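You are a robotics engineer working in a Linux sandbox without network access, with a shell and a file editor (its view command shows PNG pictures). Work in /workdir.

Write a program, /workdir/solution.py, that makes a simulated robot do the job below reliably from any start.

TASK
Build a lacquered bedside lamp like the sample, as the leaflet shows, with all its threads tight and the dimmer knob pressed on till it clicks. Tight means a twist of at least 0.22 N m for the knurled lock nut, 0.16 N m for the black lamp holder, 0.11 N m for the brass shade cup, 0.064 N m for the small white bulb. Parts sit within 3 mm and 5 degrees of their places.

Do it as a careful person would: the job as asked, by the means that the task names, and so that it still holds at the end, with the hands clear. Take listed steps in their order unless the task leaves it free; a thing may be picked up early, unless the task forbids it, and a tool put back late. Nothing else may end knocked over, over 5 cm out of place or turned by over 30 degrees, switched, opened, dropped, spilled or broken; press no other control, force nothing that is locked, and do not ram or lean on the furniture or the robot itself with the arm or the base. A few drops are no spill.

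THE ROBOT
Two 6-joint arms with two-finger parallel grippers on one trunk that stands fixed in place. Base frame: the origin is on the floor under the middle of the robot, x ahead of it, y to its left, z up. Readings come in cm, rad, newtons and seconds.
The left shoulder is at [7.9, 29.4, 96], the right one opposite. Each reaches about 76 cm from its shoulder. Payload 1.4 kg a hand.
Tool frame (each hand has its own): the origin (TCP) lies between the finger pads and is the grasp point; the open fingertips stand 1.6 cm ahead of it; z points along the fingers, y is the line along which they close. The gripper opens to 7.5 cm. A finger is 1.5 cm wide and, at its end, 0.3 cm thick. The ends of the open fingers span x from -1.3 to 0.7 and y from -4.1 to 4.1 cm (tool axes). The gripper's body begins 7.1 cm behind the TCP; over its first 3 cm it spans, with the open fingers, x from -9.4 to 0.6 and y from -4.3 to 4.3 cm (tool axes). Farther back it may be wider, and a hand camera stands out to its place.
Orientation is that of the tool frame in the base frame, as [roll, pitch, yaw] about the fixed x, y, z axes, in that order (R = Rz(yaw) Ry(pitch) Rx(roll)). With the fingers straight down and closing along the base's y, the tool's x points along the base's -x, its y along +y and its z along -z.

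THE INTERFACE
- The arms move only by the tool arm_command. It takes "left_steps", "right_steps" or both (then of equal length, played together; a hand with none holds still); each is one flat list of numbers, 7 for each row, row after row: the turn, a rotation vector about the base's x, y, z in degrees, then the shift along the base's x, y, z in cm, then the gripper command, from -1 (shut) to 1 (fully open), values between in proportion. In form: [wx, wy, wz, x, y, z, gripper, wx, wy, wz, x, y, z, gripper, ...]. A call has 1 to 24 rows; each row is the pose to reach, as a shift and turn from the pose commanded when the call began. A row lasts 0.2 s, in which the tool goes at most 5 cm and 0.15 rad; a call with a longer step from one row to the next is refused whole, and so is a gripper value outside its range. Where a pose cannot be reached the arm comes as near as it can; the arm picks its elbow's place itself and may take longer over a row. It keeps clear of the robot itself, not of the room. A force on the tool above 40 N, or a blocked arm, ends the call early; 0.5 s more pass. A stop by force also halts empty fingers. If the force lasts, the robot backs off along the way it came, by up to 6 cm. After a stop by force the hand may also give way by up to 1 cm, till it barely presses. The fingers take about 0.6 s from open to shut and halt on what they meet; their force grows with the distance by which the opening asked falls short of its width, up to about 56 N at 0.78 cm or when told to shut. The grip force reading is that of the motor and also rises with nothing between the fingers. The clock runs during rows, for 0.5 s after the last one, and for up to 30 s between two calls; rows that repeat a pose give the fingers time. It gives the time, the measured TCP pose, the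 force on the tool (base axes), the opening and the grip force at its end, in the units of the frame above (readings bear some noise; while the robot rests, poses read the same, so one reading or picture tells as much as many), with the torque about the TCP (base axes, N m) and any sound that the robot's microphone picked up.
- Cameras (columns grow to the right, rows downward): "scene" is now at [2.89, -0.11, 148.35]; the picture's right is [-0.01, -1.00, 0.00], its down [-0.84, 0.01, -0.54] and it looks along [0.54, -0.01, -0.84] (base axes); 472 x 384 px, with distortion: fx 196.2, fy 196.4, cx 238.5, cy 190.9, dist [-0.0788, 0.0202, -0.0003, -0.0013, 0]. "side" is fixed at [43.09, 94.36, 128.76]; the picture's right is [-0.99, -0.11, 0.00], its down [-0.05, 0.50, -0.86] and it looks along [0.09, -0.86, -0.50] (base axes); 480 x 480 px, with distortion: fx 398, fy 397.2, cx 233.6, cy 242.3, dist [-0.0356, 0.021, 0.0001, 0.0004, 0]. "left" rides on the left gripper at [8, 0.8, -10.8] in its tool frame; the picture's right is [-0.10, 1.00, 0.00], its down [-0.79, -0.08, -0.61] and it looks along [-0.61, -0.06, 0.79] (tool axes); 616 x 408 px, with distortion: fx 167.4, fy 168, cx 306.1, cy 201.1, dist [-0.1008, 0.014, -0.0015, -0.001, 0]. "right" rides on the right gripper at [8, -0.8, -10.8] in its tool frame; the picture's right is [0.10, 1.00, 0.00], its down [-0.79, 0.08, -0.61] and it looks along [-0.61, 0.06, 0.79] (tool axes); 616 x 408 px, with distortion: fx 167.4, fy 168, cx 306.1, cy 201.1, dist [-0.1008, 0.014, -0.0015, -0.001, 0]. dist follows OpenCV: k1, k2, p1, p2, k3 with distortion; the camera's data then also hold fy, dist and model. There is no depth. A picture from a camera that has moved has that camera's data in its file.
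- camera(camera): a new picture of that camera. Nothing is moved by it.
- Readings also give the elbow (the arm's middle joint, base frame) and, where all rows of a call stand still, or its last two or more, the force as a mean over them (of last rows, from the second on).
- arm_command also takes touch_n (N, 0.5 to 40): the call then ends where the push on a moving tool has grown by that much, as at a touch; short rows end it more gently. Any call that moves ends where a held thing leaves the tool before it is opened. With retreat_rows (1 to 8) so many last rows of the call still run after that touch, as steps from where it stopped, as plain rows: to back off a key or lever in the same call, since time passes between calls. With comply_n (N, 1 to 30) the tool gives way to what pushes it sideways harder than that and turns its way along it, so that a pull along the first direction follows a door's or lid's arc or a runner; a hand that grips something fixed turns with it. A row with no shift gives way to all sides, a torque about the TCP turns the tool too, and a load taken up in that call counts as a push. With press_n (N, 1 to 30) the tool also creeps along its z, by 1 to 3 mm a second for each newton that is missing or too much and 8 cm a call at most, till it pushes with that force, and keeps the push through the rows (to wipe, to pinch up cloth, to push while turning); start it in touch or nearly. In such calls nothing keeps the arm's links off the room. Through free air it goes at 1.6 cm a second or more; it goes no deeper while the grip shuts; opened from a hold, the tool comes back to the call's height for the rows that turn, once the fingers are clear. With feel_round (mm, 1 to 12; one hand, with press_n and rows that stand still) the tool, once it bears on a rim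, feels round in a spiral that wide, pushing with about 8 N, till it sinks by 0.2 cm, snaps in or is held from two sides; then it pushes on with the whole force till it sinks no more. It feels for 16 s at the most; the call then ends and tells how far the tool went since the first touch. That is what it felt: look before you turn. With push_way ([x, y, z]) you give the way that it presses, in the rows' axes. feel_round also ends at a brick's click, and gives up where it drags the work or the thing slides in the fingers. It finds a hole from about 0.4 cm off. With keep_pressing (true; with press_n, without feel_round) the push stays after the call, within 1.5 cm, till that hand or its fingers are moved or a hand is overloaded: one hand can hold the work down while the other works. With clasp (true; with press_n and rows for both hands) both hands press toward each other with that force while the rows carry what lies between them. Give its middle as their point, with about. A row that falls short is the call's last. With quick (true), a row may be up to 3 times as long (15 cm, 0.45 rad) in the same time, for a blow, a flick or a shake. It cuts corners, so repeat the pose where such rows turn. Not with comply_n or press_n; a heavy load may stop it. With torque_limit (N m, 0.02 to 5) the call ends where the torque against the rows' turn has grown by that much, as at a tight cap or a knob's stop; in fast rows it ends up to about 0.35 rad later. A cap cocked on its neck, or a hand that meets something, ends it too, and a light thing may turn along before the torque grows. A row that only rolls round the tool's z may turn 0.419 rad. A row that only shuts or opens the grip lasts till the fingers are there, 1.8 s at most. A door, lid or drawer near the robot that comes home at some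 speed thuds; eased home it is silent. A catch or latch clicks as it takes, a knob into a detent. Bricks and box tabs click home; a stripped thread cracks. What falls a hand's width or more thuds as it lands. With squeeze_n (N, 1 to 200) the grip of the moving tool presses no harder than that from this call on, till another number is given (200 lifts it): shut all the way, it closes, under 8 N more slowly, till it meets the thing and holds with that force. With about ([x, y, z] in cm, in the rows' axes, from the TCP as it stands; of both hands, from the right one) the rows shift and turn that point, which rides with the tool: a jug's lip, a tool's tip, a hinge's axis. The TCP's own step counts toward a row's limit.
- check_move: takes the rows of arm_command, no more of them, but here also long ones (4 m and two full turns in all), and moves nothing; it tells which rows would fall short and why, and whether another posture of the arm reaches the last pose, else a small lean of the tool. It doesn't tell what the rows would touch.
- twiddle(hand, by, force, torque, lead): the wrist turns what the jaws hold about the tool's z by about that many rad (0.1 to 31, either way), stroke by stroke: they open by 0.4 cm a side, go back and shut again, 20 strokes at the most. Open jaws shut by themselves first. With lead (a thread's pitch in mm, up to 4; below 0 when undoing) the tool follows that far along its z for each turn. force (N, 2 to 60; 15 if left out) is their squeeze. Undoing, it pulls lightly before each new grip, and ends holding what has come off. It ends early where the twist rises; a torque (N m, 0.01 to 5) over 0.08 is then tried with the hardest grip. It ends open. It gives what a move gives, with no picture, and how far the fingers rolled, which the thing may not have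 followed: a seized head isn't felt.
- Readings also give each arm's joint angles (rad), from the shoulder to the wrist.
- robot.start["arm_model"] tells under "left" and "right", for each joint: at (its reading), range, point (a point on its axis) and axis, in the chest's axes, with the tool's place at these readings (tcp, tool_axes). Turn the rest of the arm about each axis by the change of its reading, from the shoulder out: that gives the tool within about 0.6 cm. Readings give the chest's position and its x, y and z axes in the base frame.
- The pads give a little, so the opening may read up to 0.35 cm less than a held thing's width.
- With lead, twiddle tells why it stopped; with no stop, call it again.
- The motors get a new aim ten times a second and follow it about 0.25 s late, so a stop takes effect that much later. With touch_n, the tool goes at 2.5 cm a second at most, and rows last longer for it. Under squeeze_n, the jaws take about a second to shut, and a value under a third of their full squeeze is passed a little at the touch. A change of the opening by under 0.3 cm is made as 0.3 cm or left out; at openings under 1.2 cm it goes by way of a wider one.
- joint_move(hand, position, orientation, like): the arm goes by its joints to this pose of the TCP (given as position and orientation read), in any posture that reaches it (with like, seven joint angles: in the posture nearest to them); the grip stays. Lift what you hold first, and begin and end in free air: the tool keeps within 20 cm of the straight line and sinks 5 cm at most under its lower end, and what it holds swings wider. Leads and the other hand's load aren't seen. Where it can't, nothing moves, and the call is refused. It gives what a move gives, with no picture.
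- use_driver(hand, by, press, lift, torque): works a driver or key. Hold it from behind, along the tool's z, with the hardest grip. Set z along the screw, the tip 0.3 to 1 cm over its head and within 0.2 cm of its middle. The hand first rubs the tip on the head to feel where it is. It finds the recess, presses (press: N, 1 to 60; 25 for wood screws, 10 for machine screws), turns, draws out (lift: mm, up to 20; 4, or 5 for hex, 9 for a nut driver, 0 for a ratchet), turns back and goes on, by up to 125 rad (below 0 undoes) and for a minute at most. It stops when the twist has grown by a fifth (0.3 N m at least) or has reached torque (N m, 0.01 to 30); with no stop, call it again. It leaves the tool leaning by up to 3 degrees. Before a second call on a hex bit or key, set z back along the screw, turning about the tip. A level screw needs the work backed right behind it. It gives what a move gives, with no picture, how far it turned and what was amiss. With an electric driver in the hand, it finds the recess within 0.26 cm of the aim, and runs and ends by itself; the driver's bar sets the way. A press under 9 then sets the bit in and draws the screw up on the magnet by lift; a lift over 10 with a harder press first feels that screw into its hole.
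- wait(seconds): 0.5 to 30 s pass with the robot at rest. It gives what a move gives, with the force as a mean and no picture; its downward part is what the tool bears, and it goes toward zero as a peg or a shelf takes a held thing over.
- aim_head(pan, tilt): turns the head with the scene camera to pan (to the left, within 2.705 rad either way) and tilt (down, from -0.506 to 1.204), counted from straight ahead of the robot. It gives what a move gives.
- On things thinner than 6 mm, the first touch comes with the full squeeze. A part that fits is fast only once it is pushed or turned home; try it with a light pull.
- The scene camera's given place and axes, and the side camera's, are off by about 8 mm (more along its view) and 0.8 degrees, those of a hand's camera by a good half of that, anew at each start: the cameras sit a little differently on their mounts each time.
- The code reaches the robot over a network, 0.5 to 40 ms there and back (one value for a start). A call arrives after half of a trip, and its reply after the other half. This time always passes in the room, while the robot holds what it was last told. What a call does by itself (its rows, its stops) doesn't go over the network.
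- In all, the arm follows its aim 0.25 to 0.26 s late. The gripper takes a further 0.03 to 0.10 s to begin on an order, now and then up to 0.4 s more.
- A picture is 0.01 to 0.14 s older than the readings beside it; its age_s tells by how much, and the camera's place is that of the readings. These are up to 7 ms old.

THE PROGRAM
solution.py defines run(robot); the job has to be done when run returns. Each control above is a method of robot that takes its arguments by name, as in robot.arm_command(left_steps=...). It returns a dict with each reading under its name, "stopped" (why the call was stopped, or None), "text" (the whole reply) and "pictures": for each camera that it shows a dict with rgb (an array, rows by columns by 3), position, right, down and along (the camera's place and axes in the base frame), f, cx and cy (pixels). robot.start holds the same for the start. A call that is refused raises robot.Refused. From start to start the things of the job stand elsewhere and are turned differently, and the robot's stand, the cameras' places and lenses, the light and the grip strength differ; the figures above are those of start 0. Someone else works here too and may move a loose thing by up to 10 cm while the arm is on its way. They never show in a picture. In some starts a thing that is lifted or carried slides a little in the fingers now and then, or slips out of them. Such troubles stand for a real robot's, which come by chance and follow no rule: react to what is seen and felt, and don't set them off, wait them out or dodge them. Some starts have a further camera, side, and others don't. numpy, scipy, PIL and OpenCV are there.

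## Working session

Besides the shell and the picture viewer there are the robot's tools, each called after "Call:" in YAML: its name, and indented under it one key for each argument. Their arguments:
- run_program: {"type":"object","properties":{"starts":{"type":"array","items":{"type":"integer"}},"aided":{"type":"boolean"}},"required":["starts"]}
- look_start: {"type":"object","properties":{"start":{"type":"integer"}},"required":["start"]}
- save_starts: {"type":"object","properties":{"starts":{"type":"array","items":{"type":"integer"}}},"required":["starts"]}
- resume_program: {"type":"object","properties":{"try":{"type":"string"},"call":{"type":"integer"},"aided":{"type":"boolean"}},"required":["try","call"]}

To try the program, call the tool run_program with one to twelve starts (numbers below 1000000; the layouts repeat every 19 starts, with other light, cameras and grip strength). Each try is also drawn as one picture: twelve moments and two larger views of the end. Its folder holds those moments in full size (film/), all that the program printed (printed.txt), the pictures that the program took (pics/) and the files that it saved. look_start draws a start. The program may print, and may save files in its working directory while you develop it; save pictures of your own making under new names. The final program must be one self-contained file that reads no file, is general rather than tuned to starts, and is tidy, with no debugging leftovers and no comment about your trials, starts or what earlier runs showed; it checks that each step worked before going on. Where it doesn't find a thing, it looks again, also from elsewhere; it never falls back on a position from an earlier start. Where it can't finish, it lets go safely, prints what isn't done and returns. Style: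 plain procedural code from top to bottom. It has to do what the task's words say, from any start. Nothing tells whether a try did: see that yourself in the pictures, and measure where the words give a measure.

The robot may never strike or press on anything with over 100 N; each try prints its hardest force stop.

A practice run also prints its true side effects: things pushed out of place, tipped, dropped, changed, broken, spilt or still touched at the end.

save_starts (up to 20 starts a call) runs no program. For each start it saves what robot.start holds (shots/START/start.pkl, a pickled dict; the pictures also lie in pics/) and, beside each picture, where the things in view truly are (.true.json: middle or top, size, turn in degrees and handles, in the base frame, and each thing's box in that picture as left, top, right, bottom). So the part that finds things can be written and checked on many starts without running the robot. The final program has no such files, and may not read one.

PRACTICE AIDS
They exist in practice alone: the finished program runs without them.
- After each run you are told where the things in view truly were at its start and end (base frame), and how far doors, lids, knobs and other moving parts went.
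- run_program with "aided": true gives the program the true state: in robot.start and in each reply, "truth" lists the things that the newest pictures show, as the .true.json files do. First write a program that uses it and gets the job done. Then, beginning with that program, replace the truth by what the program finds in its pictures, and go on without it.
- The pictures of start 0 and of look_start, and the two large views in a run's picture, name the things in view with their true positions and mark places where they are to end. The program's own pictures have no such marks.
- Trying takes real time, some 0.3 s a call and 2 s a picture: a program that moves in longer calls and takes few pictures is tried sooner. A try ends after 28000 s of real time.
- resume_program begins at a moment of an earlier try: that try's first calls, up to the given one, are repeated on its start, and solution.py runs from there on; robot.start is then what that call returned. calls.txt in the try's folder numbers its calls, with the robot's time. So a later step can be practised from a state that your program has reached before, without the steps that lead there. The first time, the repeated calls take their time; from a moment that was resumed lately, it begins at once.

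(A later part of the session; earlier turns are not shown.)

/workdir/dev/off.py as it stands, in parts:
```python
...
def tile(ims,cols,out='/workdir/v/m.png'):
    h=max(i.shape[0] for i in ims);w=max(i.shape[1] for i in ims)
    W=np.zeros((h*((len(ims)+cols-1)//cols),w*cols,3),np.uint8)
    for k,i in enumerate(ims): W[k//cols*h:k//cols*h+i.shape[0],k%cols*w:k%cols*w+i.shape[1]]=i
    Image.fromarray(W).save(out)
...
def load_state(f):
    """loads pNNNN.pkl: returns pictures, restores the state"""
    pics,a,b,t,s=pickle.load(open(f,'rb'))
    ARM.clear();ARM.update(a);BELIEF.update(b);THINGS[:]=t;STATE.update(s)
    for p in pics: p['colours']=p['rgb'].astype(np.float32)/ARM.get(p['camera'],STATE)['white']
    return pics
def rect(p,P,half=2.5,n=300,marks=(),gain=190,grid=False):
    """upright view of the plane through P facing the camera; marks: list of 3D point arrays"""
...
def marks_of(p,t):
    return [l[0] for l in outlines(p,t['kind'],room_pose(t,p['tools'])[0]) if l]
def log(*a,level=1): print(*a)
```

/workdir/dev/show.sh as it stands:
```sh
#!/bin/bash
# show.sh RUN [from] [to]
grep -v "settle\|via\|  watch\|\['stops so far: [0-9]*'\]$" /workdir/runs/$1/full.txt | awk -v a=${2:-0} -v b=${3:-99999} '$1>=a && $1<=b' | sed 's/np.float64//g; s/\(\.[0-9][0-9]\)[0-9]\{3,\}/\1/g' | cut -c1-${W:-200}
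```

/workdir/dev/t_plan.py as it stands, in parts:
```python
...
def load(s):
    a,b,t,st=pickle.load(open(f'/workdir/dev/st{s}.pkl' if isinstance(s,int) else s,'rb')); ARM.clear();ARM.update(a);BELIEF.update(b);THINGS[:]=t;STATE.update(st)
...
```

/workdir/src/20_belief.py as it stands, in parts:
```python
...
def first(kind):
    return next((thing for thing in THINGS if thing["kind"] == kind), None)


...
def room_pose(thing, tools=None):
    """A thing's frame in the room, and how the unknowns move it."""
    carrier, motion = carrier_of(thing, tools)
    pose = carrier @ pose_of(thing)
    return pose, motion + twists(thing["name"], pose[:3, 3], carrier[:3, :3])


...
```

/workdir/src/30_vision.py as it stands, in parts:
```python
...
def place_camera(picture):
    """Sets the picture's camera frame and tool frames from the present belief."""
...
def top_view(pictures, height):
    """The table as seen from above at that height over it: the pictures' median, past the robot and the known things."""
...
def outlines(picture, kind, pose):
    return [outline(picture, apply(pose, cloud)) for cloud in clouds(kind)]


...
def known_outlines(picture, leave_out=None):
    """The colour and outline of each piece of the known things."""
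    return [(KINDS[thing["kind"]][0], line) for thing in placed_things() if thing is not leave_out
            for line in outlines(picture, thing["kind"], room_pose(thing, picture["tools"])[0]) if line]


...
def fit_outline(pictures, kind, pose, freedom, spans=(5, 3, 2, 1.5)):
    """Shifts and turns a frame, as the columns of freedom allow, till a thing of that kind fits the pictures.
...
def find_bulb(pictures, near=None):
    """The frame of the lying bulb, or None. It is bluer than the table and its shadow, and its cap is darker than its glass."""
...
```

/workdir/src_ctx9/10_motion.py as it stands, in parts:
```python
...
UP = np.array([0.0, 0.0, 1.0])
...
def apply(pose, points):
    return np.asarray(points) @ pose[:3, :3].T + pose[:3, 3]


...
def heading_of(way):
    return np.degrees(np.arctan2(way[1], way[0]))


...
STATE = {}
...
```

```bash
cd /workdir && python3 - <<'EOF'
import sys; sys.path.insert(0,'dev')
from off import *
ims=[]
for n in (891,893,904,912):
    ps=load_state(f'runs/027_start3/p{n:04d}.pkl')
    b=first('bulb')
    for p in ps:
        if b['anchor'] is None: P=np.array([47.5,-12.5,75.3]); m=[]
        else: P=apply(room_pose(b,p['tools'])[0],3.0*UP); m=marks_of(p,b)
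        ims.append(rect(p,P,5,400,m))
        print(n,p['camera'])
tile(ims,3)
EOF
grep -n "bulb" runs/027_start3/printed.txt | head -3; python3 - <<'EOF'
import pickle
L=pickle.load(open('/workdir/runs/027_start3/log.pkl','rb'))
for c,name,kw,r,cmd in L:
    if r.get('truth') and (c<40 or 870<c<915):
        T=r['truth']; T=T['things'] if isinstance(T,dict) else T
        for t in T:
            if 'bulb' in t['name']: print(c,{k:v for k,v in t.items() if k!='box'})
EOF
```

```text
891 right
893 right
904 right
912 left
912 right
7:Trouble with the bulb: the bulb does not go into its place
8:Trouble with the bulb: stopped in row 13 (right hand): the arm was blocked; the commanded pose is now the measured one
9:Trouble with the bulb: stopped in row 16 (right hand): the arm was blocked; the commanded pose is now the measured one
1 {'name': 'small white bulb', 'centre': [48.8, -11.7, 75.3], 'size': [2.7, 2.7, 5.6], 'yaw': -31.0, 'tilt': 88, 'foot_top_z': [73.4, 77.3]}
2 {'name': 'small white bulb', 'centre': [48.8, -11.7, 75.3], 'size': [2.7, 2.7, 5.6], 'yaw': -31.0, 'tilt': 88, 'foot_top_z': [73.4, 77.3]}
3 {'name': 'small white bulb', 'centre': [48.8, -11.7, 75.3], 'size': [2.7, 2.7, 5.6], 'yaw': -31.0, 'tilt': 88, 'foot_top_z': [73.4, 77.3]}
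4 {'name': 'small white bulb', 'centre': [48.8, -11.7, 75.3], 'size': [2.7, 2.7, 5.6], 'yaw': -31.0, 'tilt': 88, 'foot_top_z': [73.4, 77.3]}
5 {'name': 'small white bulb', 'centre': [48.8, -11.7, 75.3], 'size': [2.7, 2.7, 5.6], 'yaw': -31.0, 'tilt': 88, 'foot_top_z': [73.4, 77.3]}
6 {'name': 'small white bulb', 'centre': [48.8, -11.7, 75.3], 'size': [2.7, 2.7, 5.6], 'yaw': -31.0, 'tilt': 88, 'foot_top_z': [73.4, 77.3]}
7 {'name': 'small white bulb', 'centre': [48.8, -11.7, 75.3], 'size': [2.7, 2.7, 5.6], 'yaw': -31.0, 'tilt': 88, 'foot_top_z': [73.4, 77.3]}
8 {'name': 'small white bulb', 'centre': [48.8, -11.7, 75.3], 'size': [2.7, 2.7, 5.6], 'yaw': -31.0, 'tilt': 88, 'foot_top_z': [73.4, 77.3]}
9 {'name': 'small white bulb', 'centre': [48.8, -11.7, 75.3], 'size': [2.7, 2.7, 5.6], 'yaw': -31.0, 'tilt': 88, 'foot_top_z': [73.4, 77.3]}
10 {'name': 'small white bulb', 'centre': [48.8, -11.7, 75.3], 'size': [2.7, 2.7, 5.6], 'yaw': -31.0, 'tilt': 88, 'foot_top_z': [73.4, 77.3]}
11 {'name': 'small white bulb', 'centre': [48.8, -11.7, 75.3], 'size': [2.7, 2.7, 5.6], 'yaw': -31.0, 'tilt': 88, 'foot_top_z': [73.4, 77.3]}
12 {'name': 'small white bulb', 'centre': [48.8, -11.7, 75.3], 'size': [2.7, 2.7, 5.6], 'yaw': -31.0, 'tilt': 88, 'foot_top_z': [73.4, 77.3]}
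13 {'name': 'small white bulb', 'centre': [48.8, -11.7, 75.3], 'size': [2.7, 2.7, 5.6], 'yaw': -31.0, 'tilt': 88, 'foot_top_z': [73.4, 77.3]}
14 {'name': 'small white bulb', 'centre': [48.8, -11.7, 75.3], 'size': [2.7, 2.7, 5.6], 'yaw': -31.0, 'tilt': 88, 'foot_top_z': [73.4, 77.3]}
15 {'name': 'small white bulb', 'centre': [48.8, -11.7, 75.3], 'size': [2.7, 2.7, 5.6], 'yaw': -31.0, 'tilt': 88, 'foot_top_z': [73.4, 77.3]}
16 {'name': 'small white bulb', 'centre': [48.8, -11.7, 75.3], 'size': [2.7, 2.7, 5.6], 'yaw': -31.0, 'tilt': 88, 'foot_top_z': [73.4, 77.3]}
17 {'name': 'small white bulb', 'centre': [48.8, -11.7, 75.3], 'size': [2.7, 2.7, 5.6], 'yaw': -31.0, 'tilt': 88, 'foot_top_z': [73.4, 77.3]}
18 {'name': 'small white bulb', 'centre': [48.8, -11.7, 75.3], 'size': [2.7, 2.7, 5.6], 'yaw': -31.0, 'tilt': 88, 'foot_top_z': [73.4, 77.3]}
19 {'name': 'small white bulb', 'centre': [48.8, -11.7, 75.3], 'size': [2.7, 2.7, 5.6], 'yaw': -31.0, 'tilt': 88, 'foot_top_z': [73.4, 77.3]}
20 {'name': 'small white bulb', 'centre': [48.8, -11.7, 75.3], 'size': [2.7, 2.7, 5.6], 'yaw': -31.0, 'tilt': 88, 'foot_top_z': [73.4, 77.3]}
21 {'name': 'small white bulb', 'centre': [48.8, -11.7, 75.3], 'size': [2.7, 2.7, 5.6], 'yaw': -31.0, 'tilt': 88, 'foot_top_z': [73.4, 77.3]}
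22 {'name': 'small white bulb', 'centre': [48.8, -11.7, 75.3], 'size': [2.7, 2.7, 5.6], 'yaw': -31.0, 'tilt': 88, 'foot_top_z': [73.4, 77.3]}
23 {'name': 'small white bulb', 'centre': [48.8, -11.7, 75.3], 'size': [2.7, 2.7, 5.6], 'yaw': -31.0, 'tilt': 88, 'foot_top_z': [73.4, 77.3]}
24 {'name': 'small white bulb', 'centre': [48.8, -11.7, 75.3], 'size': [2.7, 2.7, 5.6], 'yaw': -31.0, 'tilt': 88, 'foot_top_z': [73.4, 77.3]}
25 {'name': 'small white bulb', 'centre': [48.8, -11.7, 75.3], 'size': [2.7, 2.7, 5.6], 'yaw': -31.0, 'tilt': 88, 'foot_top_z': [73.4, 77.3]}
26 {'name': 'small white bulb', 'centre': [48.8, -11.7, 75.3], 'size': [2.7, 2.7, 5.6], 'yaw': -31.0, 'tilt': 88, 'foot_top_z': [73.4, 77.3]}
27 {'name': 'small white bulb', 'centre': [48.8, -11.7, 75.3], 'size': [2.7, 2.7, 5.6], 'yaw': -31.0, 'tilt': 88, 'foot_top_z': [73.4, 77.3]}
28 {'name': 'small white bulb', 'centre': [48.8, -11.7, 75.3], 'size': [2.7, 2.7, 5.6], 'yaw': -31.0, 'tilt': 88, 'foot_top_z': [73.4, 77.3]}
29 {'name': 'small white bulb', 'centre': [48.8, -11.7, 75.3], 'size': [2.7, 2.7, 5.6], 'yaw': -31.0, 'tilt': 88, 'foot_top_z': [73.4, 77.3]}
30 {'name': 'small white bulb', 'centre': [48.8, -11.7, 75.3], 'size': [2.7, 2.7, 5.6], 'yaw': -31.0, 'tilt': 88, 'foot_top_z': [73.4, 77.3]}
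31 {'name': 'small white bulb', 'centre': [48.8, -11.7, 75.3], 'size': [2.7, 2.7, 5.6], 'yaw': -31.0, 'tilt': 88, 'foot_top_z': [73.4, 77.3]}
32 {'name': 'small white bulb', 'centre': [48.8, -11.7, 75.3], 'size': [2.7, 2.7, 5.6], 'yaw': -31.0, 'tilt': 88, 'foot_top_z': [73.4, 77.3]}
33 {'name': 'small white bulb', 'centre': [48.8, -11.7, 75.3], 'size': [2.7, 2.7, 5.6], 'yaw': -31.0, 'tilt': 88, 'foot_top_z': [73.4, 77.3]}
34 {'name': 'small white bulb', 'centre': [48.8, -11.7, 75.3], 'size': [2.7, 2.7, 5.6], 'yaw': -31.0, 'tilt': 88, 'foot_top_z': [73.4, 77.3]}
35 {'name': 'small white bulb', 'centre': [48.8, -11.7, 75.3], 'size': [2.7, 2.7, 5.6], 'yaw': -31.0, 'tilt': 88, 'foot_top_z': [73.4, 77.3]}
36 {'name': 'small white bulb', 'centre': [48.8, -11.7, 75.3], 'size': [2.7, 2.7, 5.6], 'yaw': -31.0, 'tilt': 88, 'foot_top_z': [73.4, 77.3]}
37 {'name': 'small white bulb', 'centre': [48.8, -11.7, 75.3], 'size': [2.7, 2.7, 5.6], 'yaw': -31.0, 'tilt': 88, 'foot_top_z': [73.4, 77.3]}
38 {'name': 'small white bulb', 'centre': [48.8, -11.7, 75.3], 'size': [2.7, 2.7, 5.6], 'yaw': -31.0, 'tilt': 88, 'foot_top_z': [73.4, 77.3]}
39 {'name': 'small white bulb', 'centre': [48.8, -11.7, 75.3], 'size': [2.7, 2.7, 5.6], 'yaw': -31.0, 'tilt': 88, 'foot_top_z': [73.4, 77.3]}
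871 {'name': 'small white bulb', 'centre': [48.6, -11.8, 75.3], 'size': [2.7, 2.7, 5.6], 'yaw': -32.0, 'tilt': 88, 'foot_top_z': [73.4, 77.2]}
872 {'name': 'small white bulb', 'centre': [48.6, -11.8, 75.3], 'size': [2.7, 2.7, 5.6], 'yaw': -32.0, 'tilt': 88, 'foot_top_z': [73.4, 77.2]}
873 {'name': 'small white bulb', 'centre': [48.6, -11.8, 75.3], 'size': [2.7, 2.7, 5.6], 'yaw': -32.0, 'tilt': 88, 'foot_top_z': [73.4, 77.2]}
874 {'name': 'small white bulb', 'centre': [48.6, -11.8, 75.3], 'size': [2.7, 2.7, 5.6], 'yaw': -32.0, 'tilt': 88, 'foot_top_z': [73.4, 77.2]}
875 {'name': 'small white bulb', 'centre': [48.6, -11.8, 75.3], 'size': [2.7, 2.7, 5.6], 'yaw': -32.0, 'tilt': 88, 'foot_top_z': [73.4, 77.2]}
876 {'name': 'small white bulb', 'centre': [48.6, -11.8, 75.3], 'size': [2.7, 2.7, 5.6], 'yaw': -32.0, 'tilt': 88, 'foot_top_z': [73.4, 77.2]}
877 {'name': 'small white bulb', 'centre': [48.6, -11.8, 75.3], 'size': [2.7, 2.7, 5.6], 'yaw': -32.0, 'tilt': 88, 'foot_top_z': [73.4, 77.2]}
878 {'name': 'small white bulb', 'centre': [48.6, -11.8, 75.3], 'size': [2.7, 2.7, 5.6], 'yaw': -32.0, 'tilt': 88, 'foot_top_z': [73.4, 77.2]}
879 {'name': 'small white bulb', 'centre': [48.6, -11.8, 75.3], 'size': [2.7, 2.7, 5.6], 'yaw': -32.0, 'tilt': 88, 'foot_top_z': [73.4, 77.2]}
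880 {'name': 'small white bulb', 'centre': [48.6, -11.8, 75.3], 'size': [2.7, 2.7, 5.6], 'yaw': -32.0, 'tilt': 88, 'foot_top_z': [73.4, 77.2]}
881 {'name': 'small white bulb', 'centre': [48.6, -11.8, 75.3], 'size': [2.7, 2.7, 5.6], 'yaw': -32.0, 'tilt': 88, 'foot_top_z': [73.4, 77.2]}
882 {'name': 'small white bulb', 'centre': [48.6, -11.8, 75.3], 'size': [2.7, 2.7, 5.6], 'yaw': -32.0, 'tilt': 88, 'foot_top_z': [73.4, 77.2]}
883 {'name': 'small white bulb', 'centre': [48.6, -11.8, 75.3], 'size': [2.7, 2.7, 5.6], 'yaw': -32.0, 'tilt': 88, 'foot_top_z': [73.4, 77.2]}
884 {'name': 'small white bulb', 'centre': [48.6, -11.8, 75.3], 'size': [2.7, 2.7, 5.6], 'yaw': -32.0, 'tilt': 88, 'foot_top_z': [73.4, 77.2]}
885 {'name': 'small white bulb', 'centre': [48.6, -11.8, 75.3], 'size': [2.7, 2.7, 5.6], 'yaw': -32.0, 'tilt': 88, 'foot_top_z': [73.4, 77.2]}
886 {'name': 'small white bulb', 'centre': [48.6, -11.8, 75.3], 'size': [2.7, 2.7, 5.6], 'yaw': -32.0, 'tilt': 88, 'foot_top_z': [73.4, 77.2]}
887 {'name': 'small white bulb', 'centre': [48.6, -11.8, 75.3], 'size': [2.7, 2.7, 5.6], 'yaw': -32.0, 'tilt': 88, 'foot_top_z': [73.4, 77.2]}
888 {'name': 'small white bulb', 'centre': [48.6, -11.8, 75.3], 'size': [2.7, 2.7, 5.6], 'yaw': -32.0, 'tilt': 88, 'foot_top_z': [73.4, 77.2]}
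889 {'name': 'small white bulb', 'centre': [48.6, -11.8, 75.3], 'size': [2.7, 2.7, 5.6], 'yaw': -32.0, 'tilt': 88, 'foot_top_z': [73.4, 77.2]}
890 {'name': 'small white bulb', 'centre': [48.6, -11.8, 75.3], 'size': [2.7, 2.7, 5.6], 'yaw': -32.0, 'tilt': 88, 'foot_top_z': [73.4, 77.2]}
891 {'name': 'small white bulb', 'centre': [48.6, -11.8, 75.3], 'size': [2.7, 2.7, 5.6], 'yaw': -32.0, 'tilt': 88, 'foot_top_z': [73.4, 77.2]}
892 {'name': 'small white bulb', 'centre': [48.6, -11.8, 75.3], 'size': [2.7, 2.7, 5.6], 'yaw': -32.0, 'tilt': 88, 'foot_top_z': [73.4, 77.2]}
893 {'name': 'small white bulb', 'centre': [48.6, -11.8, 75.3], 'size': [2.7, 2.7, 5.6], 'yaw': -32.0, 'tilt': 88, 'foot_top_z': [73.4, 77.2]}
894 {'name': 'small white bulb', 'centre': [48.8, -11.8, 75.3], 'size': [2.7, 2.7, 5.6], 'yaw': -32.0, 'tilt': 88, 'foot_top_z': [73.4, 77.2]}
895 {'name': 'small white bulb', 'centre': [48.8, -11.8, 75.3], 'size': [2.7, 2.7, 5.6], 'yaw': -32.0, 'tilt': 88, 'foot_top_z': [73.4, 77.2]}
896 {'name': 'small white bulb', 'centre': [48.8, -11.8, 75.3], 'size': [2.7, 2.7, 5.6], 'yaw': -32.0, 'tilt': 88, 'foot_top_z': [73.4, 77.2]}
897 {'name': 'small white bulb', 'centre': [48.8, -11.8, 75.3], 'size': [2.7, 2.7, 5.6], 'yaw': -32.0, 'tilt': 88, 'foot_top_z': [73.4, 77.2]}
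898 {'name': 'small white bulb', 'centre': [49.7, -12.3, 75.3], 'size': [2.7, 2.7, 5.6], 'yaw': -33.0, 'tilt': 88, 'foot_top_z': [73.5, 77.1]}
899 {'name': 'small white bulb', 'centre': [49.1, -11.9, 75.3], 'size': [2.7, 2.7, 5.6], 'yaw': -33.0, 'tilt': 88, 'foot_top_z': [73.3, 77.3]}
900 {'name': 'small white bulb', 'centre': [49.1, -11.9, 75.3], 'size': [2.7, 2.7, 5.6], 'yaw': -33.0, 'tilt': 88, 'foot_top_z': [73.3, 77.3]}
901 {'name': 'small white bulb', 'centre': [49.1, -11.9, 75.3], 'size': [2.7, 2.7, 5.6], 'yaw': -33.0, 'tilt': 88, 'foot_top_z': [73.3, 77.3]}
902 {'name': 'small white bulb', 'centre': [48.9, -11.8, 75.3], 'size': [2.7, 2.7, 5.6], 'yaw': -31.0, 'tilt': 88, 'foot_top_z': [73.4, 77.2]}
903 {'name': 'small white bulb', 'centre': [48.6, -12.2, 78.9], 'size': [2.7, 2.7, 5.6], 'yaw': -29.0, 'tilt': 87, 'foot_top_z': [76.9, 80.9]}
904 {'name': 'small white bulb', 'centre': [48.6, -12.2, 78.9], 'size': [2.7, 2.7, 5.6], 'yaw': -29.0, 'tilt': 87, 'foot_top_z': [76.9, 80.9]}
905 {'name': 'small white bulb', 'centre': [54.1, -20.3, 108.9], 'size': [2.7, 2.7, 5.6], 'yaw': 161.0, 'tilt': 59, 'foot_top_z': [105.8, 111.9]}
906 {'name': 'small white bulb', 'centre': [50.3, -2.4, 100.6], 'size': [2.7, 2.7, 5.6], 'yaw': -177.0, 'tilt': 25, 'foot_top_z': [97.3, 103.9]}
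907 {'name': 'small white bulb', 'centre': [50.3, -2.4, 99.4], 'size': [2.7, 2.7, 5.6], 'yaw': -177.0, 'tilt': 25, 'foot_top_z': [96.1, 102.7]}
908 {'name': 'small white bulb', 'centre': [50.3, -2.4, 99.3], 'size': [2.7, 2.7, 5.6], 'yaw': -177.0, 'tilt': 25, 'foot_top_z': [96.0, 102.6]}
909 {'name': 'small white bulb', 'centre': [50.3, -2.4, 99.3], 'size': [2.7, 2.7, 5.6], 'yaw': -177.0, 'tilt': 25, 'foot_top_z': [96.0, 102.6]}
910 {'name': 'small white bulb', 'centre': [50.3, -2.4, 99.3], 'size': [2.7, 2.7, 5.6], 'yaw': -177.0, 'tilt': 25, 'foot_top_z': [96.0, 102.6]}
911 {'name': 'small white bulb', 'centre': [50.3, -2.4, 99.3], 'size': [2.7, 2.7, 5.6], 'yaw': -177.0, 'tilt': 25, 'foot_top_z': [96.0, 102.6]}
912 {'name': 'small white bulb', 'centre': [50.3, -2.4, 99.3], 'size': [2.7, 2.7, 5.6], 'yaw': -177.0, 'tilt': 25, 'foot_top_z': [96.0, 102.6]}
913 {'name': 'small white bulb', 'centre': [50.2, -2.1, 99.4], 'size': [2.7, 2.7, 5.6], 'yaw': -176.0, 'tilt': 26, 'foot_top_z': [96.1, 102.8]}
914 {'name': 'small white bulb', 'centre': [50.2, -1.9, 99.6], 'size': [2.7, 2.7, 5.6], 'yaw': -176.0, 'tilt': 26, 'foot_top_z': [96.3, 102.9]}
```

View /workdir/v/m.png

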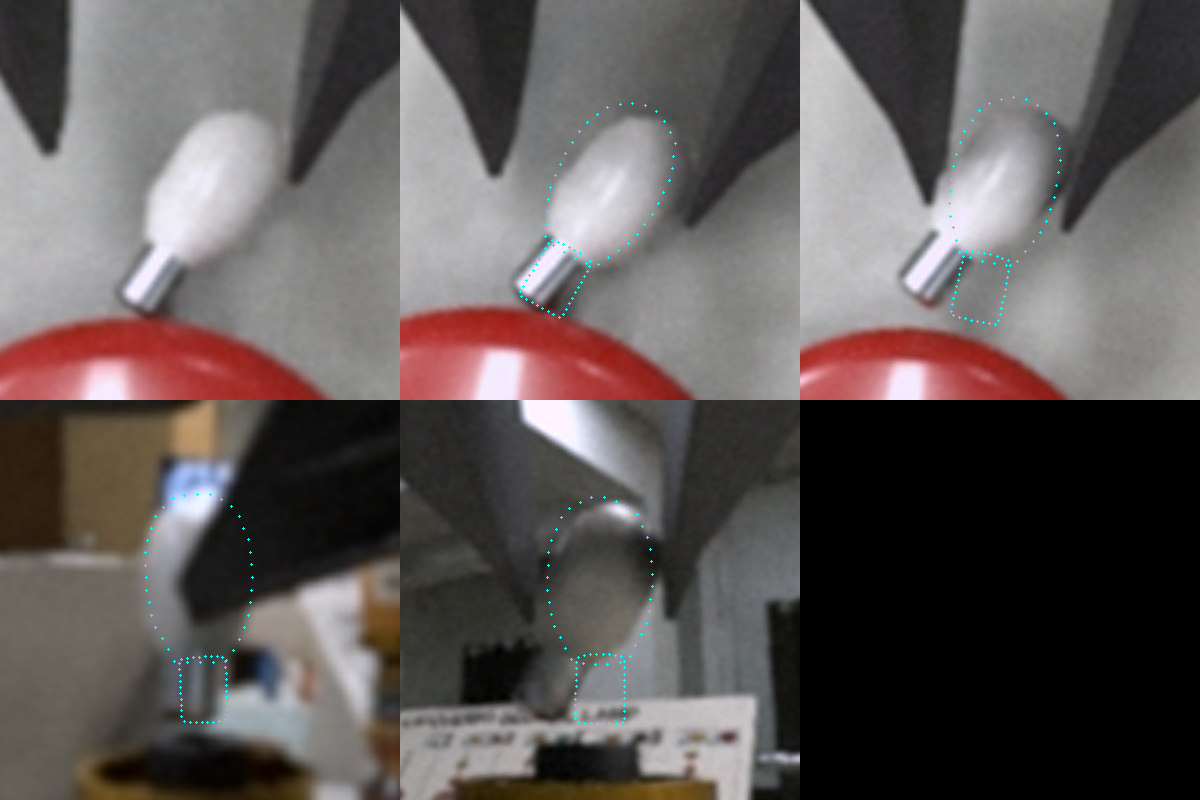

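```bash
cd /workdir && grep -h "pick bulb\|  bulb \|TROUBLE" runs/027_start9/full.txt | cut -c1-170; for r in runs/02[3-7]_start*; do awk -v r=$r '/pick bulb/{f=1} f&&/gripped/{print r, $3; f=0}' $r/full.txt 2>/dev/null; done | tr '\n' ';'; ls runs | tr '\n' ' '
```

```text
797   pick bulb 13 right 54 45.14 5.31 9.99 [64.95 -4.79 75.3 ] [ 0.1  -0.99  0.  ]
799   bulb 0.11 [65.29 -8.07 75.3 ] False
799 TROUBLE bulb 13 1305.6 the bulb is not where it was
834   pick bulb 13 right 54 45.14 5.31 10.74 [64.92 -4.69 75.3 ] [ 0.1  -0.99  0.  ]
837   bulb 0.02 [65.27 -7.97 75.3 ] False
837 TROUBLE bulb 13 1391.3 the bulb is not where it was
867   pick bulb 13 right 54 45.14 5.31 10.17 [64.9  -4.65 75.3 ] [ 0.1  -0.99  0.  ]
870   bulb 0.0 [65.25 -7.93 75.3 ] False
870 TROUBLE bulb 13 1465.7 the bulb is not where it was
904   pick bulb 13 right 54 45.14 5.31 9.43 [64.88 -4.73 75.3 ] [ 0.1  -0.99  0.  ]
907   bulb 0.13 [65.22 -8.01 75.3 ] False
907 TROUBLE bulb 13 1545.8 the bulb is not where it was
940   pick bulb 13 right 54 45.21 5.09 8.78 [65.12 -4.6  75.3 ] [ 0.03 -1.    0.  ]
943   bulb 0.03 [65.23 -7.9  75.3 ] False
943 TROUBLE bulb 13 1620.5 the bulb is not where it was
975   pick bulb 13 right 54 45.21 5.09 9.92 [65.13 -4.62 75.3 ] [ 0.03 -1.    0.  ]
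978   bulb 0.1 [65.24 -7.92 75.3 ] False
978 TROUBLE bulb 13 1695.8 the bulb is not where it was
1010   pick bulb 13 right 54 45.15 5.31 9.88 [64.93 -4.63 75.3 ] [ 0.1  -0.99  0.  ]
1013   bulb 0.1 [65.28 -7.92 75.3 ] False
1013 TROUBLE bulb 13 1768.4 the bulb is not where it was
1045   pick bulb 13 right 54 45.15 5.31 10.66 [64.94 -4.66 75.3 ] [ 0.1  -0.99  0.  ]
1048   bulb 0.05 [65.29 -7.94 75.3 ] False
1048 TROUBLE bulb 13 1843.7 the bulb is not where it was
runs/024_start13 2.55;runs/024_start14 2.58;runs/024_start15 2.66;runs/024_start15 2.56;runs/024_start16 2.55;runs/024_start17 2.6;runs/024_start18 2.66;runs/024_start18 2.63;runs/024_start5 2.77;runs/027_start1 2.53;runs/027_start1 2.55;runs/027_start11 2.57;runs/027_start12 2.55;runs/027_start12 2.58;runs/027_start15 2.72;runs/027_start15 2.55;runs/027_start2 2.58;runs/027_start2 2.58;runs/027_start3 3.16;runs/027_start4 2.95;runs/027_start6 2.58;runs/027_start7 2.58;runs/027_start7 2.6;runs/027_start8 2.62;runs/027_start8 2.59;002_start0 003_start0 004_start0 005_start0 006_start0 007_start1 008_start0 009_start1 009_start10 009_start11 009_start12 009_start2 009_start3 009_start4 009_start5 009_start6 009_start7 009_start8 009_start9 010_start0 011_start0 012_start0 013_start0 014_start0 015_start0 016_start0 017_start0 017_start2 017_start3 017_start5 017_start6 017_start7 018_start0 019_start0 020_start0 021_start0 022_start0 022_start10 022_start2 022_start3 022_start6 022_start7 023_start0 023_start11 023_start13 023_start2 023_start3 023_start5 023_start6 023_start8 024_start0 024_start13 024_start14 024_start15 024_start16 024_start17 024_start18 024_start5 025_start0 025_start1 025_start2 025_start3 026_start15 027_start1 027_start10 027_start11 027_start12 027_start15 027_start2 027_start3 027_start4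 027_start6 027_start7 027_start8 027_start9 
```

```bash
cd /workdir && python3 - <<'EOF'
import sys; sys.path.insert(0,'dev')
from off import *
ims=[]
for n in (799,837):
    ps=load_state(f'runs/027_start9/p{n:04d}.pkl')
    p=ps[0]
    ims.append(cv2.resize(p['rgb'][::-1,::-1],None,fx=1.3,fy=1.3))
    c,v=top_view(ps,1.3)
    i,j=int((65.3-15)*4),int((-8+65)*4)
    ims.append(cv2.resize((c[i-40:i+40,j-40:j+40]*190*v[i-40:i+40,j-40:j+40,None]).clip(0,255).astype(np.uint8)[::-1,::-1],None,fx=6,fy=6))
    print(p['pose'][:3,3])
tile(ims,2)
EOF
```

```text
[ 60.566 -22.237  80.858]
[ 60.527 -22.451  80.762]
```

View /workdir/v/m.png

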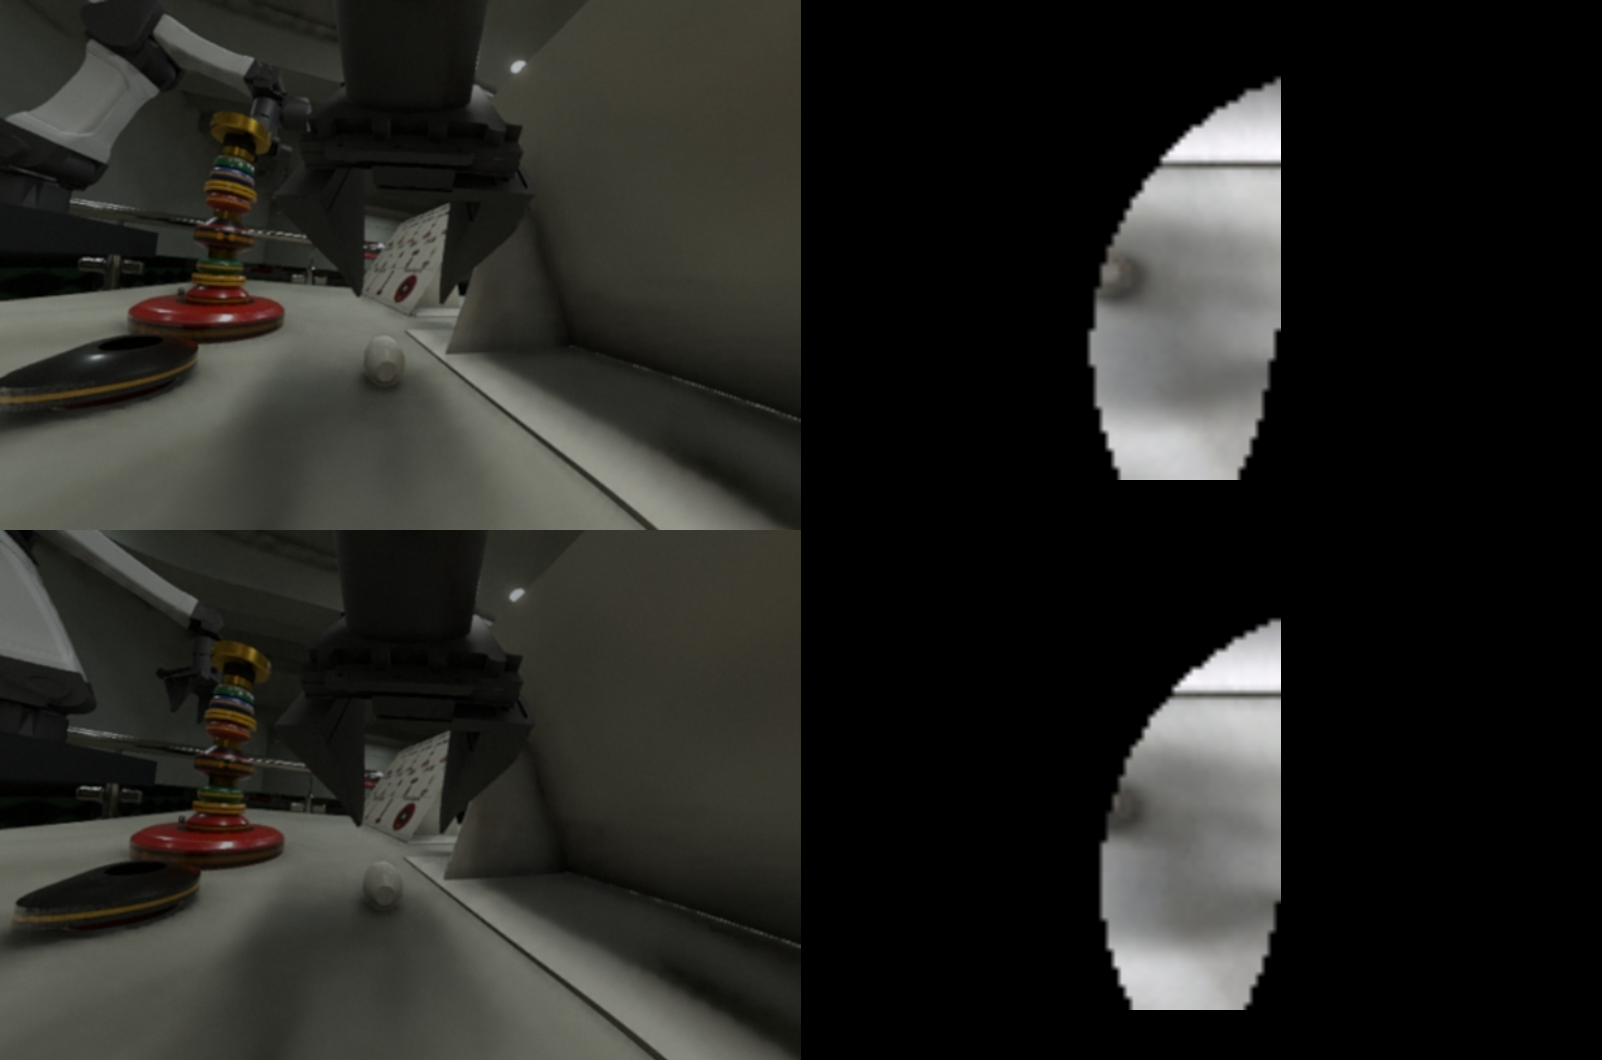

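```bash
cd /workdir && cat > dev/t_bulb2.py <<'EOF'
import sys,re,os; sys.path.insert(0,'/workdir/dev')
from off import *
import off
off.log=lambda *a,**k:None
def cases():
    out=[]
    for r in sorted(glob.glob('/workdir/runs/02[3-9]_start*')+glob.glob('/workdir/runs/03*_start*')):
        if not os.path.exists(r+'/full.txt'): continue
        k=0
        for l in open(r+'/full.txt'):
            m=re.match(r'(\d+)   bulb ([-\d.]+) \[([^\]]*)\]',l)
            if m and os.path.exists(f'{r}/p{int(m[1]):04d}.pkl') and k<3:
                out.append((r,int(m[1]),np.array(m[3].split(),float))); k+=1
    return out
if __name__=='__main__':
    ims=[]
    for r,n,near in cases():
        ps=load_state(f'{r}/p{n:04d}.pkl'); p=ps[0]; place_camera(p); p['known']=known_outlines(p)
        pose=find_bulb(ps,near)
        if pose is None: continue
        s,fit=fit_outline(ps,'bulb',pose,np.diag([1,1,0,0,0,0.3]),(5,4,3,2,1.5))
        d=p['pose'][:3,3]-near
        print(os.path.basename(r),n,'elev %.0f'%np.degrees(np.arcsin(d[2]/np.linalg.norm(d))),round(STATE['bulb score'],2),round(s,2),apply(pose,3.6*UP)[:2]-near[:2],apply(fit,3.6*UP)[:2]-near[:2],round(heading_of(pose[:3,2])),round(heading_of(fit[:3,2])))
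        a=rect(p,apply(pose,2.8*UP),4,160,[l[0][::2] for l in outlines(p,'bulb',pose)]); b=rect(p,apply(pose,2.8*UP),4,160,[l[0][::2] for l in outlines(p,'bulb',fit)])
        ims.append(np.hstack([a,b]))
    tile(ims,5)
EOF
sed -n '/^def colour_share/,/^def shows_colour/p' src/30_vision.py; python3 dev/t_bulb2.py
```

```text
def colour_share(pictures, colour, points):
    """The share of these points that show the colour, wherever the pictures show them. Glare counts half."""
    shares = []
    for picture in pictures:
        pixels = project(picture, points)
        colours = sample(picture["colours"], pixels)
        masks = colour_masks(colours)
        share = np.maximum(masks.get(colour, masks["table"]), 0.5 * (colours.min(2) > 1))
        shares += list(share[sample(picture["free"], pixels) > 0])
    return np.mean(shares) if shares else 0.0


def shows_colour(pictures, kind, pose):
023_start11 331 elev 76 1.97 0.3 [-0.26  -0.032] [-0.201  0.117] 20 24
023_start13 264 elev 76 1.71 0.27 [-0.209  0.182] [-0.201  0.331] 8 13
023_start6 35 elev 76 2.69 0.62 [-0.491  0.598] [-0.413  0.489] 136 134
024_start13 847 elev 76 1.91 0.26 [0.054 0.135] [-0.011  0.264] 8 14
024_start14 1184 elev 74 2.42 0.31 [-0.258 -0.127] [-0.404 -0.191] -96 -100
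024_start15 859 elev 49 1.64 0.12 [0.514 0.293] [0.781 0.506] 20 21
024_start15 877 elev 74 2.09 0.29 [-0.171 -0.122] [-0.115  0.057] 36 38
024_start16 898 elev 76 2.57 0.47 [-0.17   0.411] [-0.225  0.327] 80 82
024_start17 904 elev 71 1.8 0.24 [-0.244  0.388] [0.15  0.061] -20 -24
024_start18 890 elev 56 2.54 0.3 [-0.367  0.384] [-0.886  0.199] -164 -163
024_start18 911 elev 74 2.18 0.39 [0.742 0.948] [0.776 0.836] 36 34
024_start5 923 elev 75 2.52 0.37 [-0.457 -0.248] [-0.519 -0.194] -112 -113
027_start1 899 elev 61 1.5 0.3 [-0.32   0.222] [-0.613  0.421] 156 153
027_start1 918 elev 77 2.31 0.46 [0.071 0.189] [-0.037  0.192] 88 91
027_start11 877 elev 73 2.12 0.32 [0.113 0.132] [0.16  0.215] 24 26
027_start12 874 elev 64 2.12 0.25 [-0.316  0.239] [-0.617  0.128] 164 164
027_start12 895 elev 64 2.61 0.46 [-0.058  0.547] [-0.124  0.345] 80 81
027_start15 865 elev 53 1.99 0.25 [0.461 0.539] [-0.025  0.458] 12 20
027_start15 887 elev 75 2.29 0.28 [-0.159  0.328] [-0.131  0.558] 44 49
027_start2 941 elev 62 2.11 0.3 [-0.137  0.374] [-0.435  0.239] -152 -157
027_start2 960 elev 65 2.12 0.19 [ 1.312 -0.884] [ 1.008 -0.809] -56 -61
027_start3 891 elev 77 2.15 0.29 [-0.785 -0.201] [-1.059 -0.102] -112 -120
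027_start4 938 elev 75 2.62 0.46 [-0.52   0.152] [-0.639  0.214] -124 -125
027_start6 864 elev 72 2.86 0.49 [-0.773  0.516] [-0.681  0.456] 136 133
027_start7 948 elev 60 1.74 0.22 [0.109 0.042] [-0.259  0.267] -172 178
027_start7 968 elev 73 1.89 0.17 [ 1.616 -1.205] [ 1.579 -1.387] -76 -76
027_start8 1052 elev 73 1.98 0.28 [-0.275  0.23 ] [-0.404  0.248] -164 -171
027_start8 1072 elev 76 2.61 0.45 [0.146 0.244] [0.173 0.212] 80 79
```

View /workdir/v/m.png

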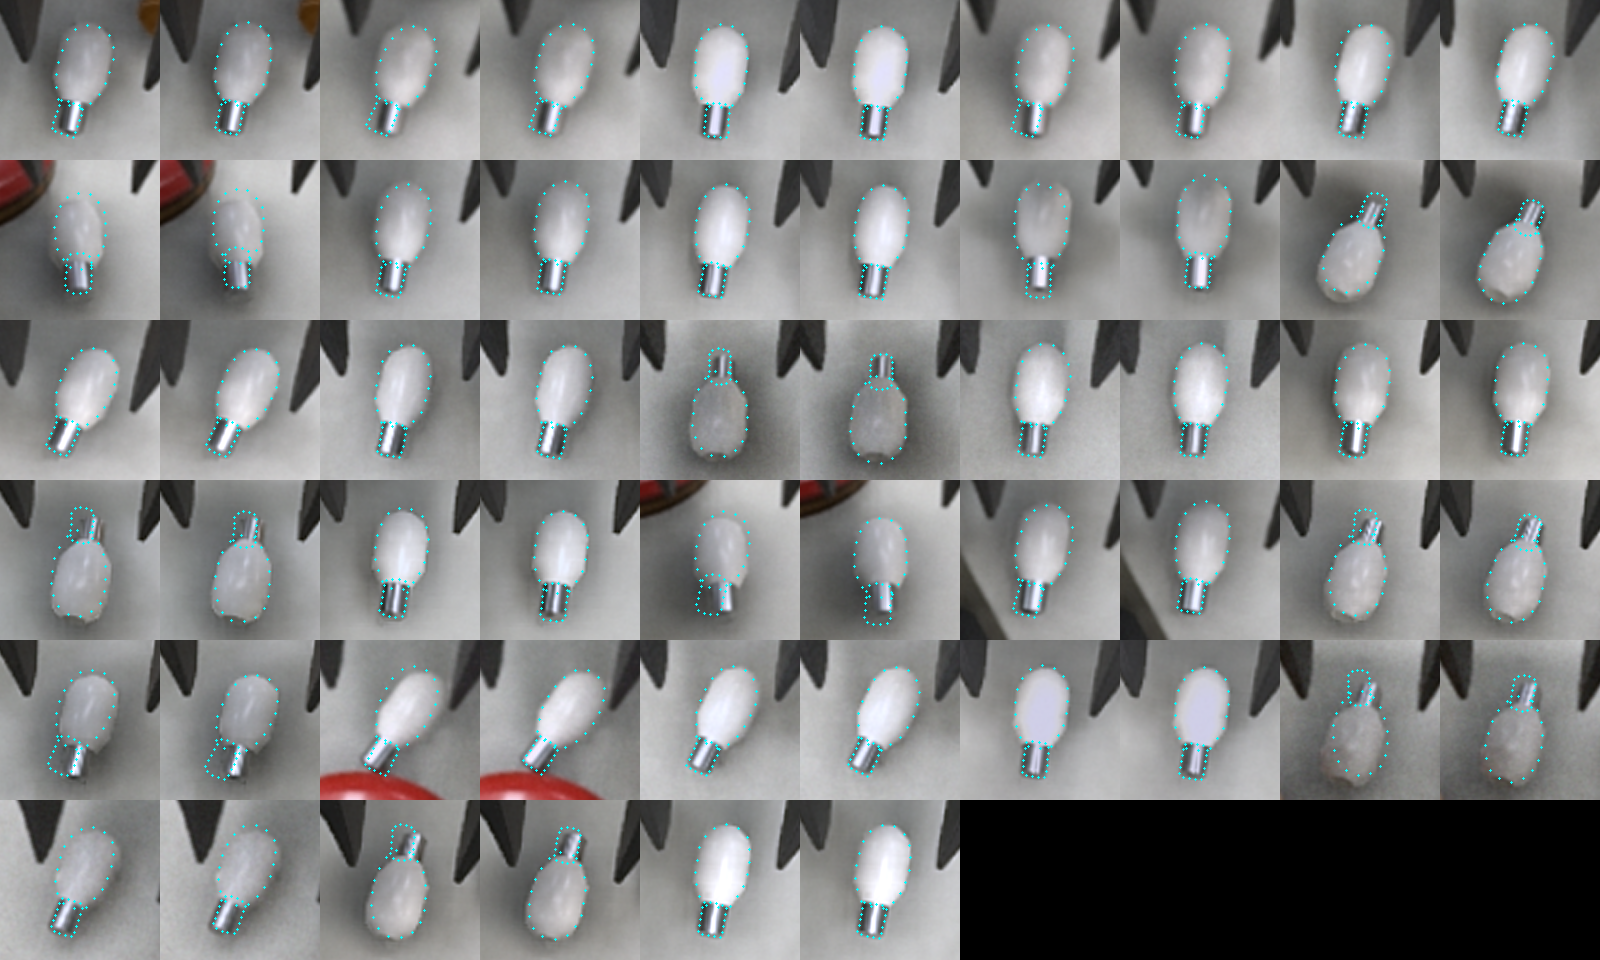

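```bash
cd /workdir && cat > dev/t_moved.py <<'EOF'
"""prints when things moved in truth: t_moved.py RUN word [from to]"""
import pickle,sys,numpy as np
L=pickle.load(open(f'/workdir/runs/{sys.argv[1]}/log.pkl','rb'))
a,b=(int(sys.argv[3]),int(sys.argv[4])) if len(sys.argv)>3 else (0,99999)
last=None
for c,name,kw,r,cmd in L:
    if r.get('truth') and a<=c<=b:
        T=r['truth']; T=T['things'] if isinstance(T,dict) else T
        for t in T:
            if sys.argv[2] in t['name']:
                if last is None or np.linalg.norm(np.array(t['centre'])-last)>0.25:
                    print(c,t['centre'],t['yaw'],t['tilt'],name,'L',r['left_position'],'R',r['right_position']); last=np.array(t['centre'])
EOF
python3 dev/t_moved.py 027_start9 amber; W=200 dev/show.sh 027_start9 795 840 | grep -v follow
```

```text
1 [59.3, -28.1, 77.9] 54.0 0 arm_command L [22.27, 42.11, 99.18] R [30.77, -12.45, 96.51]
803 [58.4, -31.3, 77.9] 54.0 0 arm_command L [22.98, 42.13, 99.28] R [63.53, -14.26, 83.25]
840 [58.2, -31.8, 77.9] 56.0 0 arm_command L [22.71, 42.16, 99.3] R [63.4, -14.45, 83.03]
873 [58.0, -32.1, 77.9] 56.0 0 arm_command L [22.74, 42.13, 99.3] R [63.28, -14.54, 82.66]
874 [57.3, -33.4, 77.9] 60.0 0 arm_command L [22.73, 42.13, 99.3] R [49.31, -32.75, 92.22]
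797 == checkpoint cup 12 call 797 t 1295.1 real 3544
797   pick bulb 13 right 54 45.14 5.31 9.99 [64.95 -4.79 75.3 ] [ 0.1  -0.99  0.  ]
799   bulb 0.11 [65.29 -8.07 75.3 ] False
799 TROUBLE bulb 13 1305.6 the bulb is not where it was
834   gone shade 14 0.06
834   fallen shade 14 0.46 (array([ 57.4 , -31.05,  74.  ]), array([0., 0., 1.]))
834   pick bulb 13 right 54 45.14 5.31 10.74 [64.92 -4.69 75.3 ] [ 0.1  -0.99  0.  ]
837   bulb 0.02 [65.27 -7.97 75.3 ] False
837 TROUBLE bulb 13 1391.3 the bulb is not where it was
```

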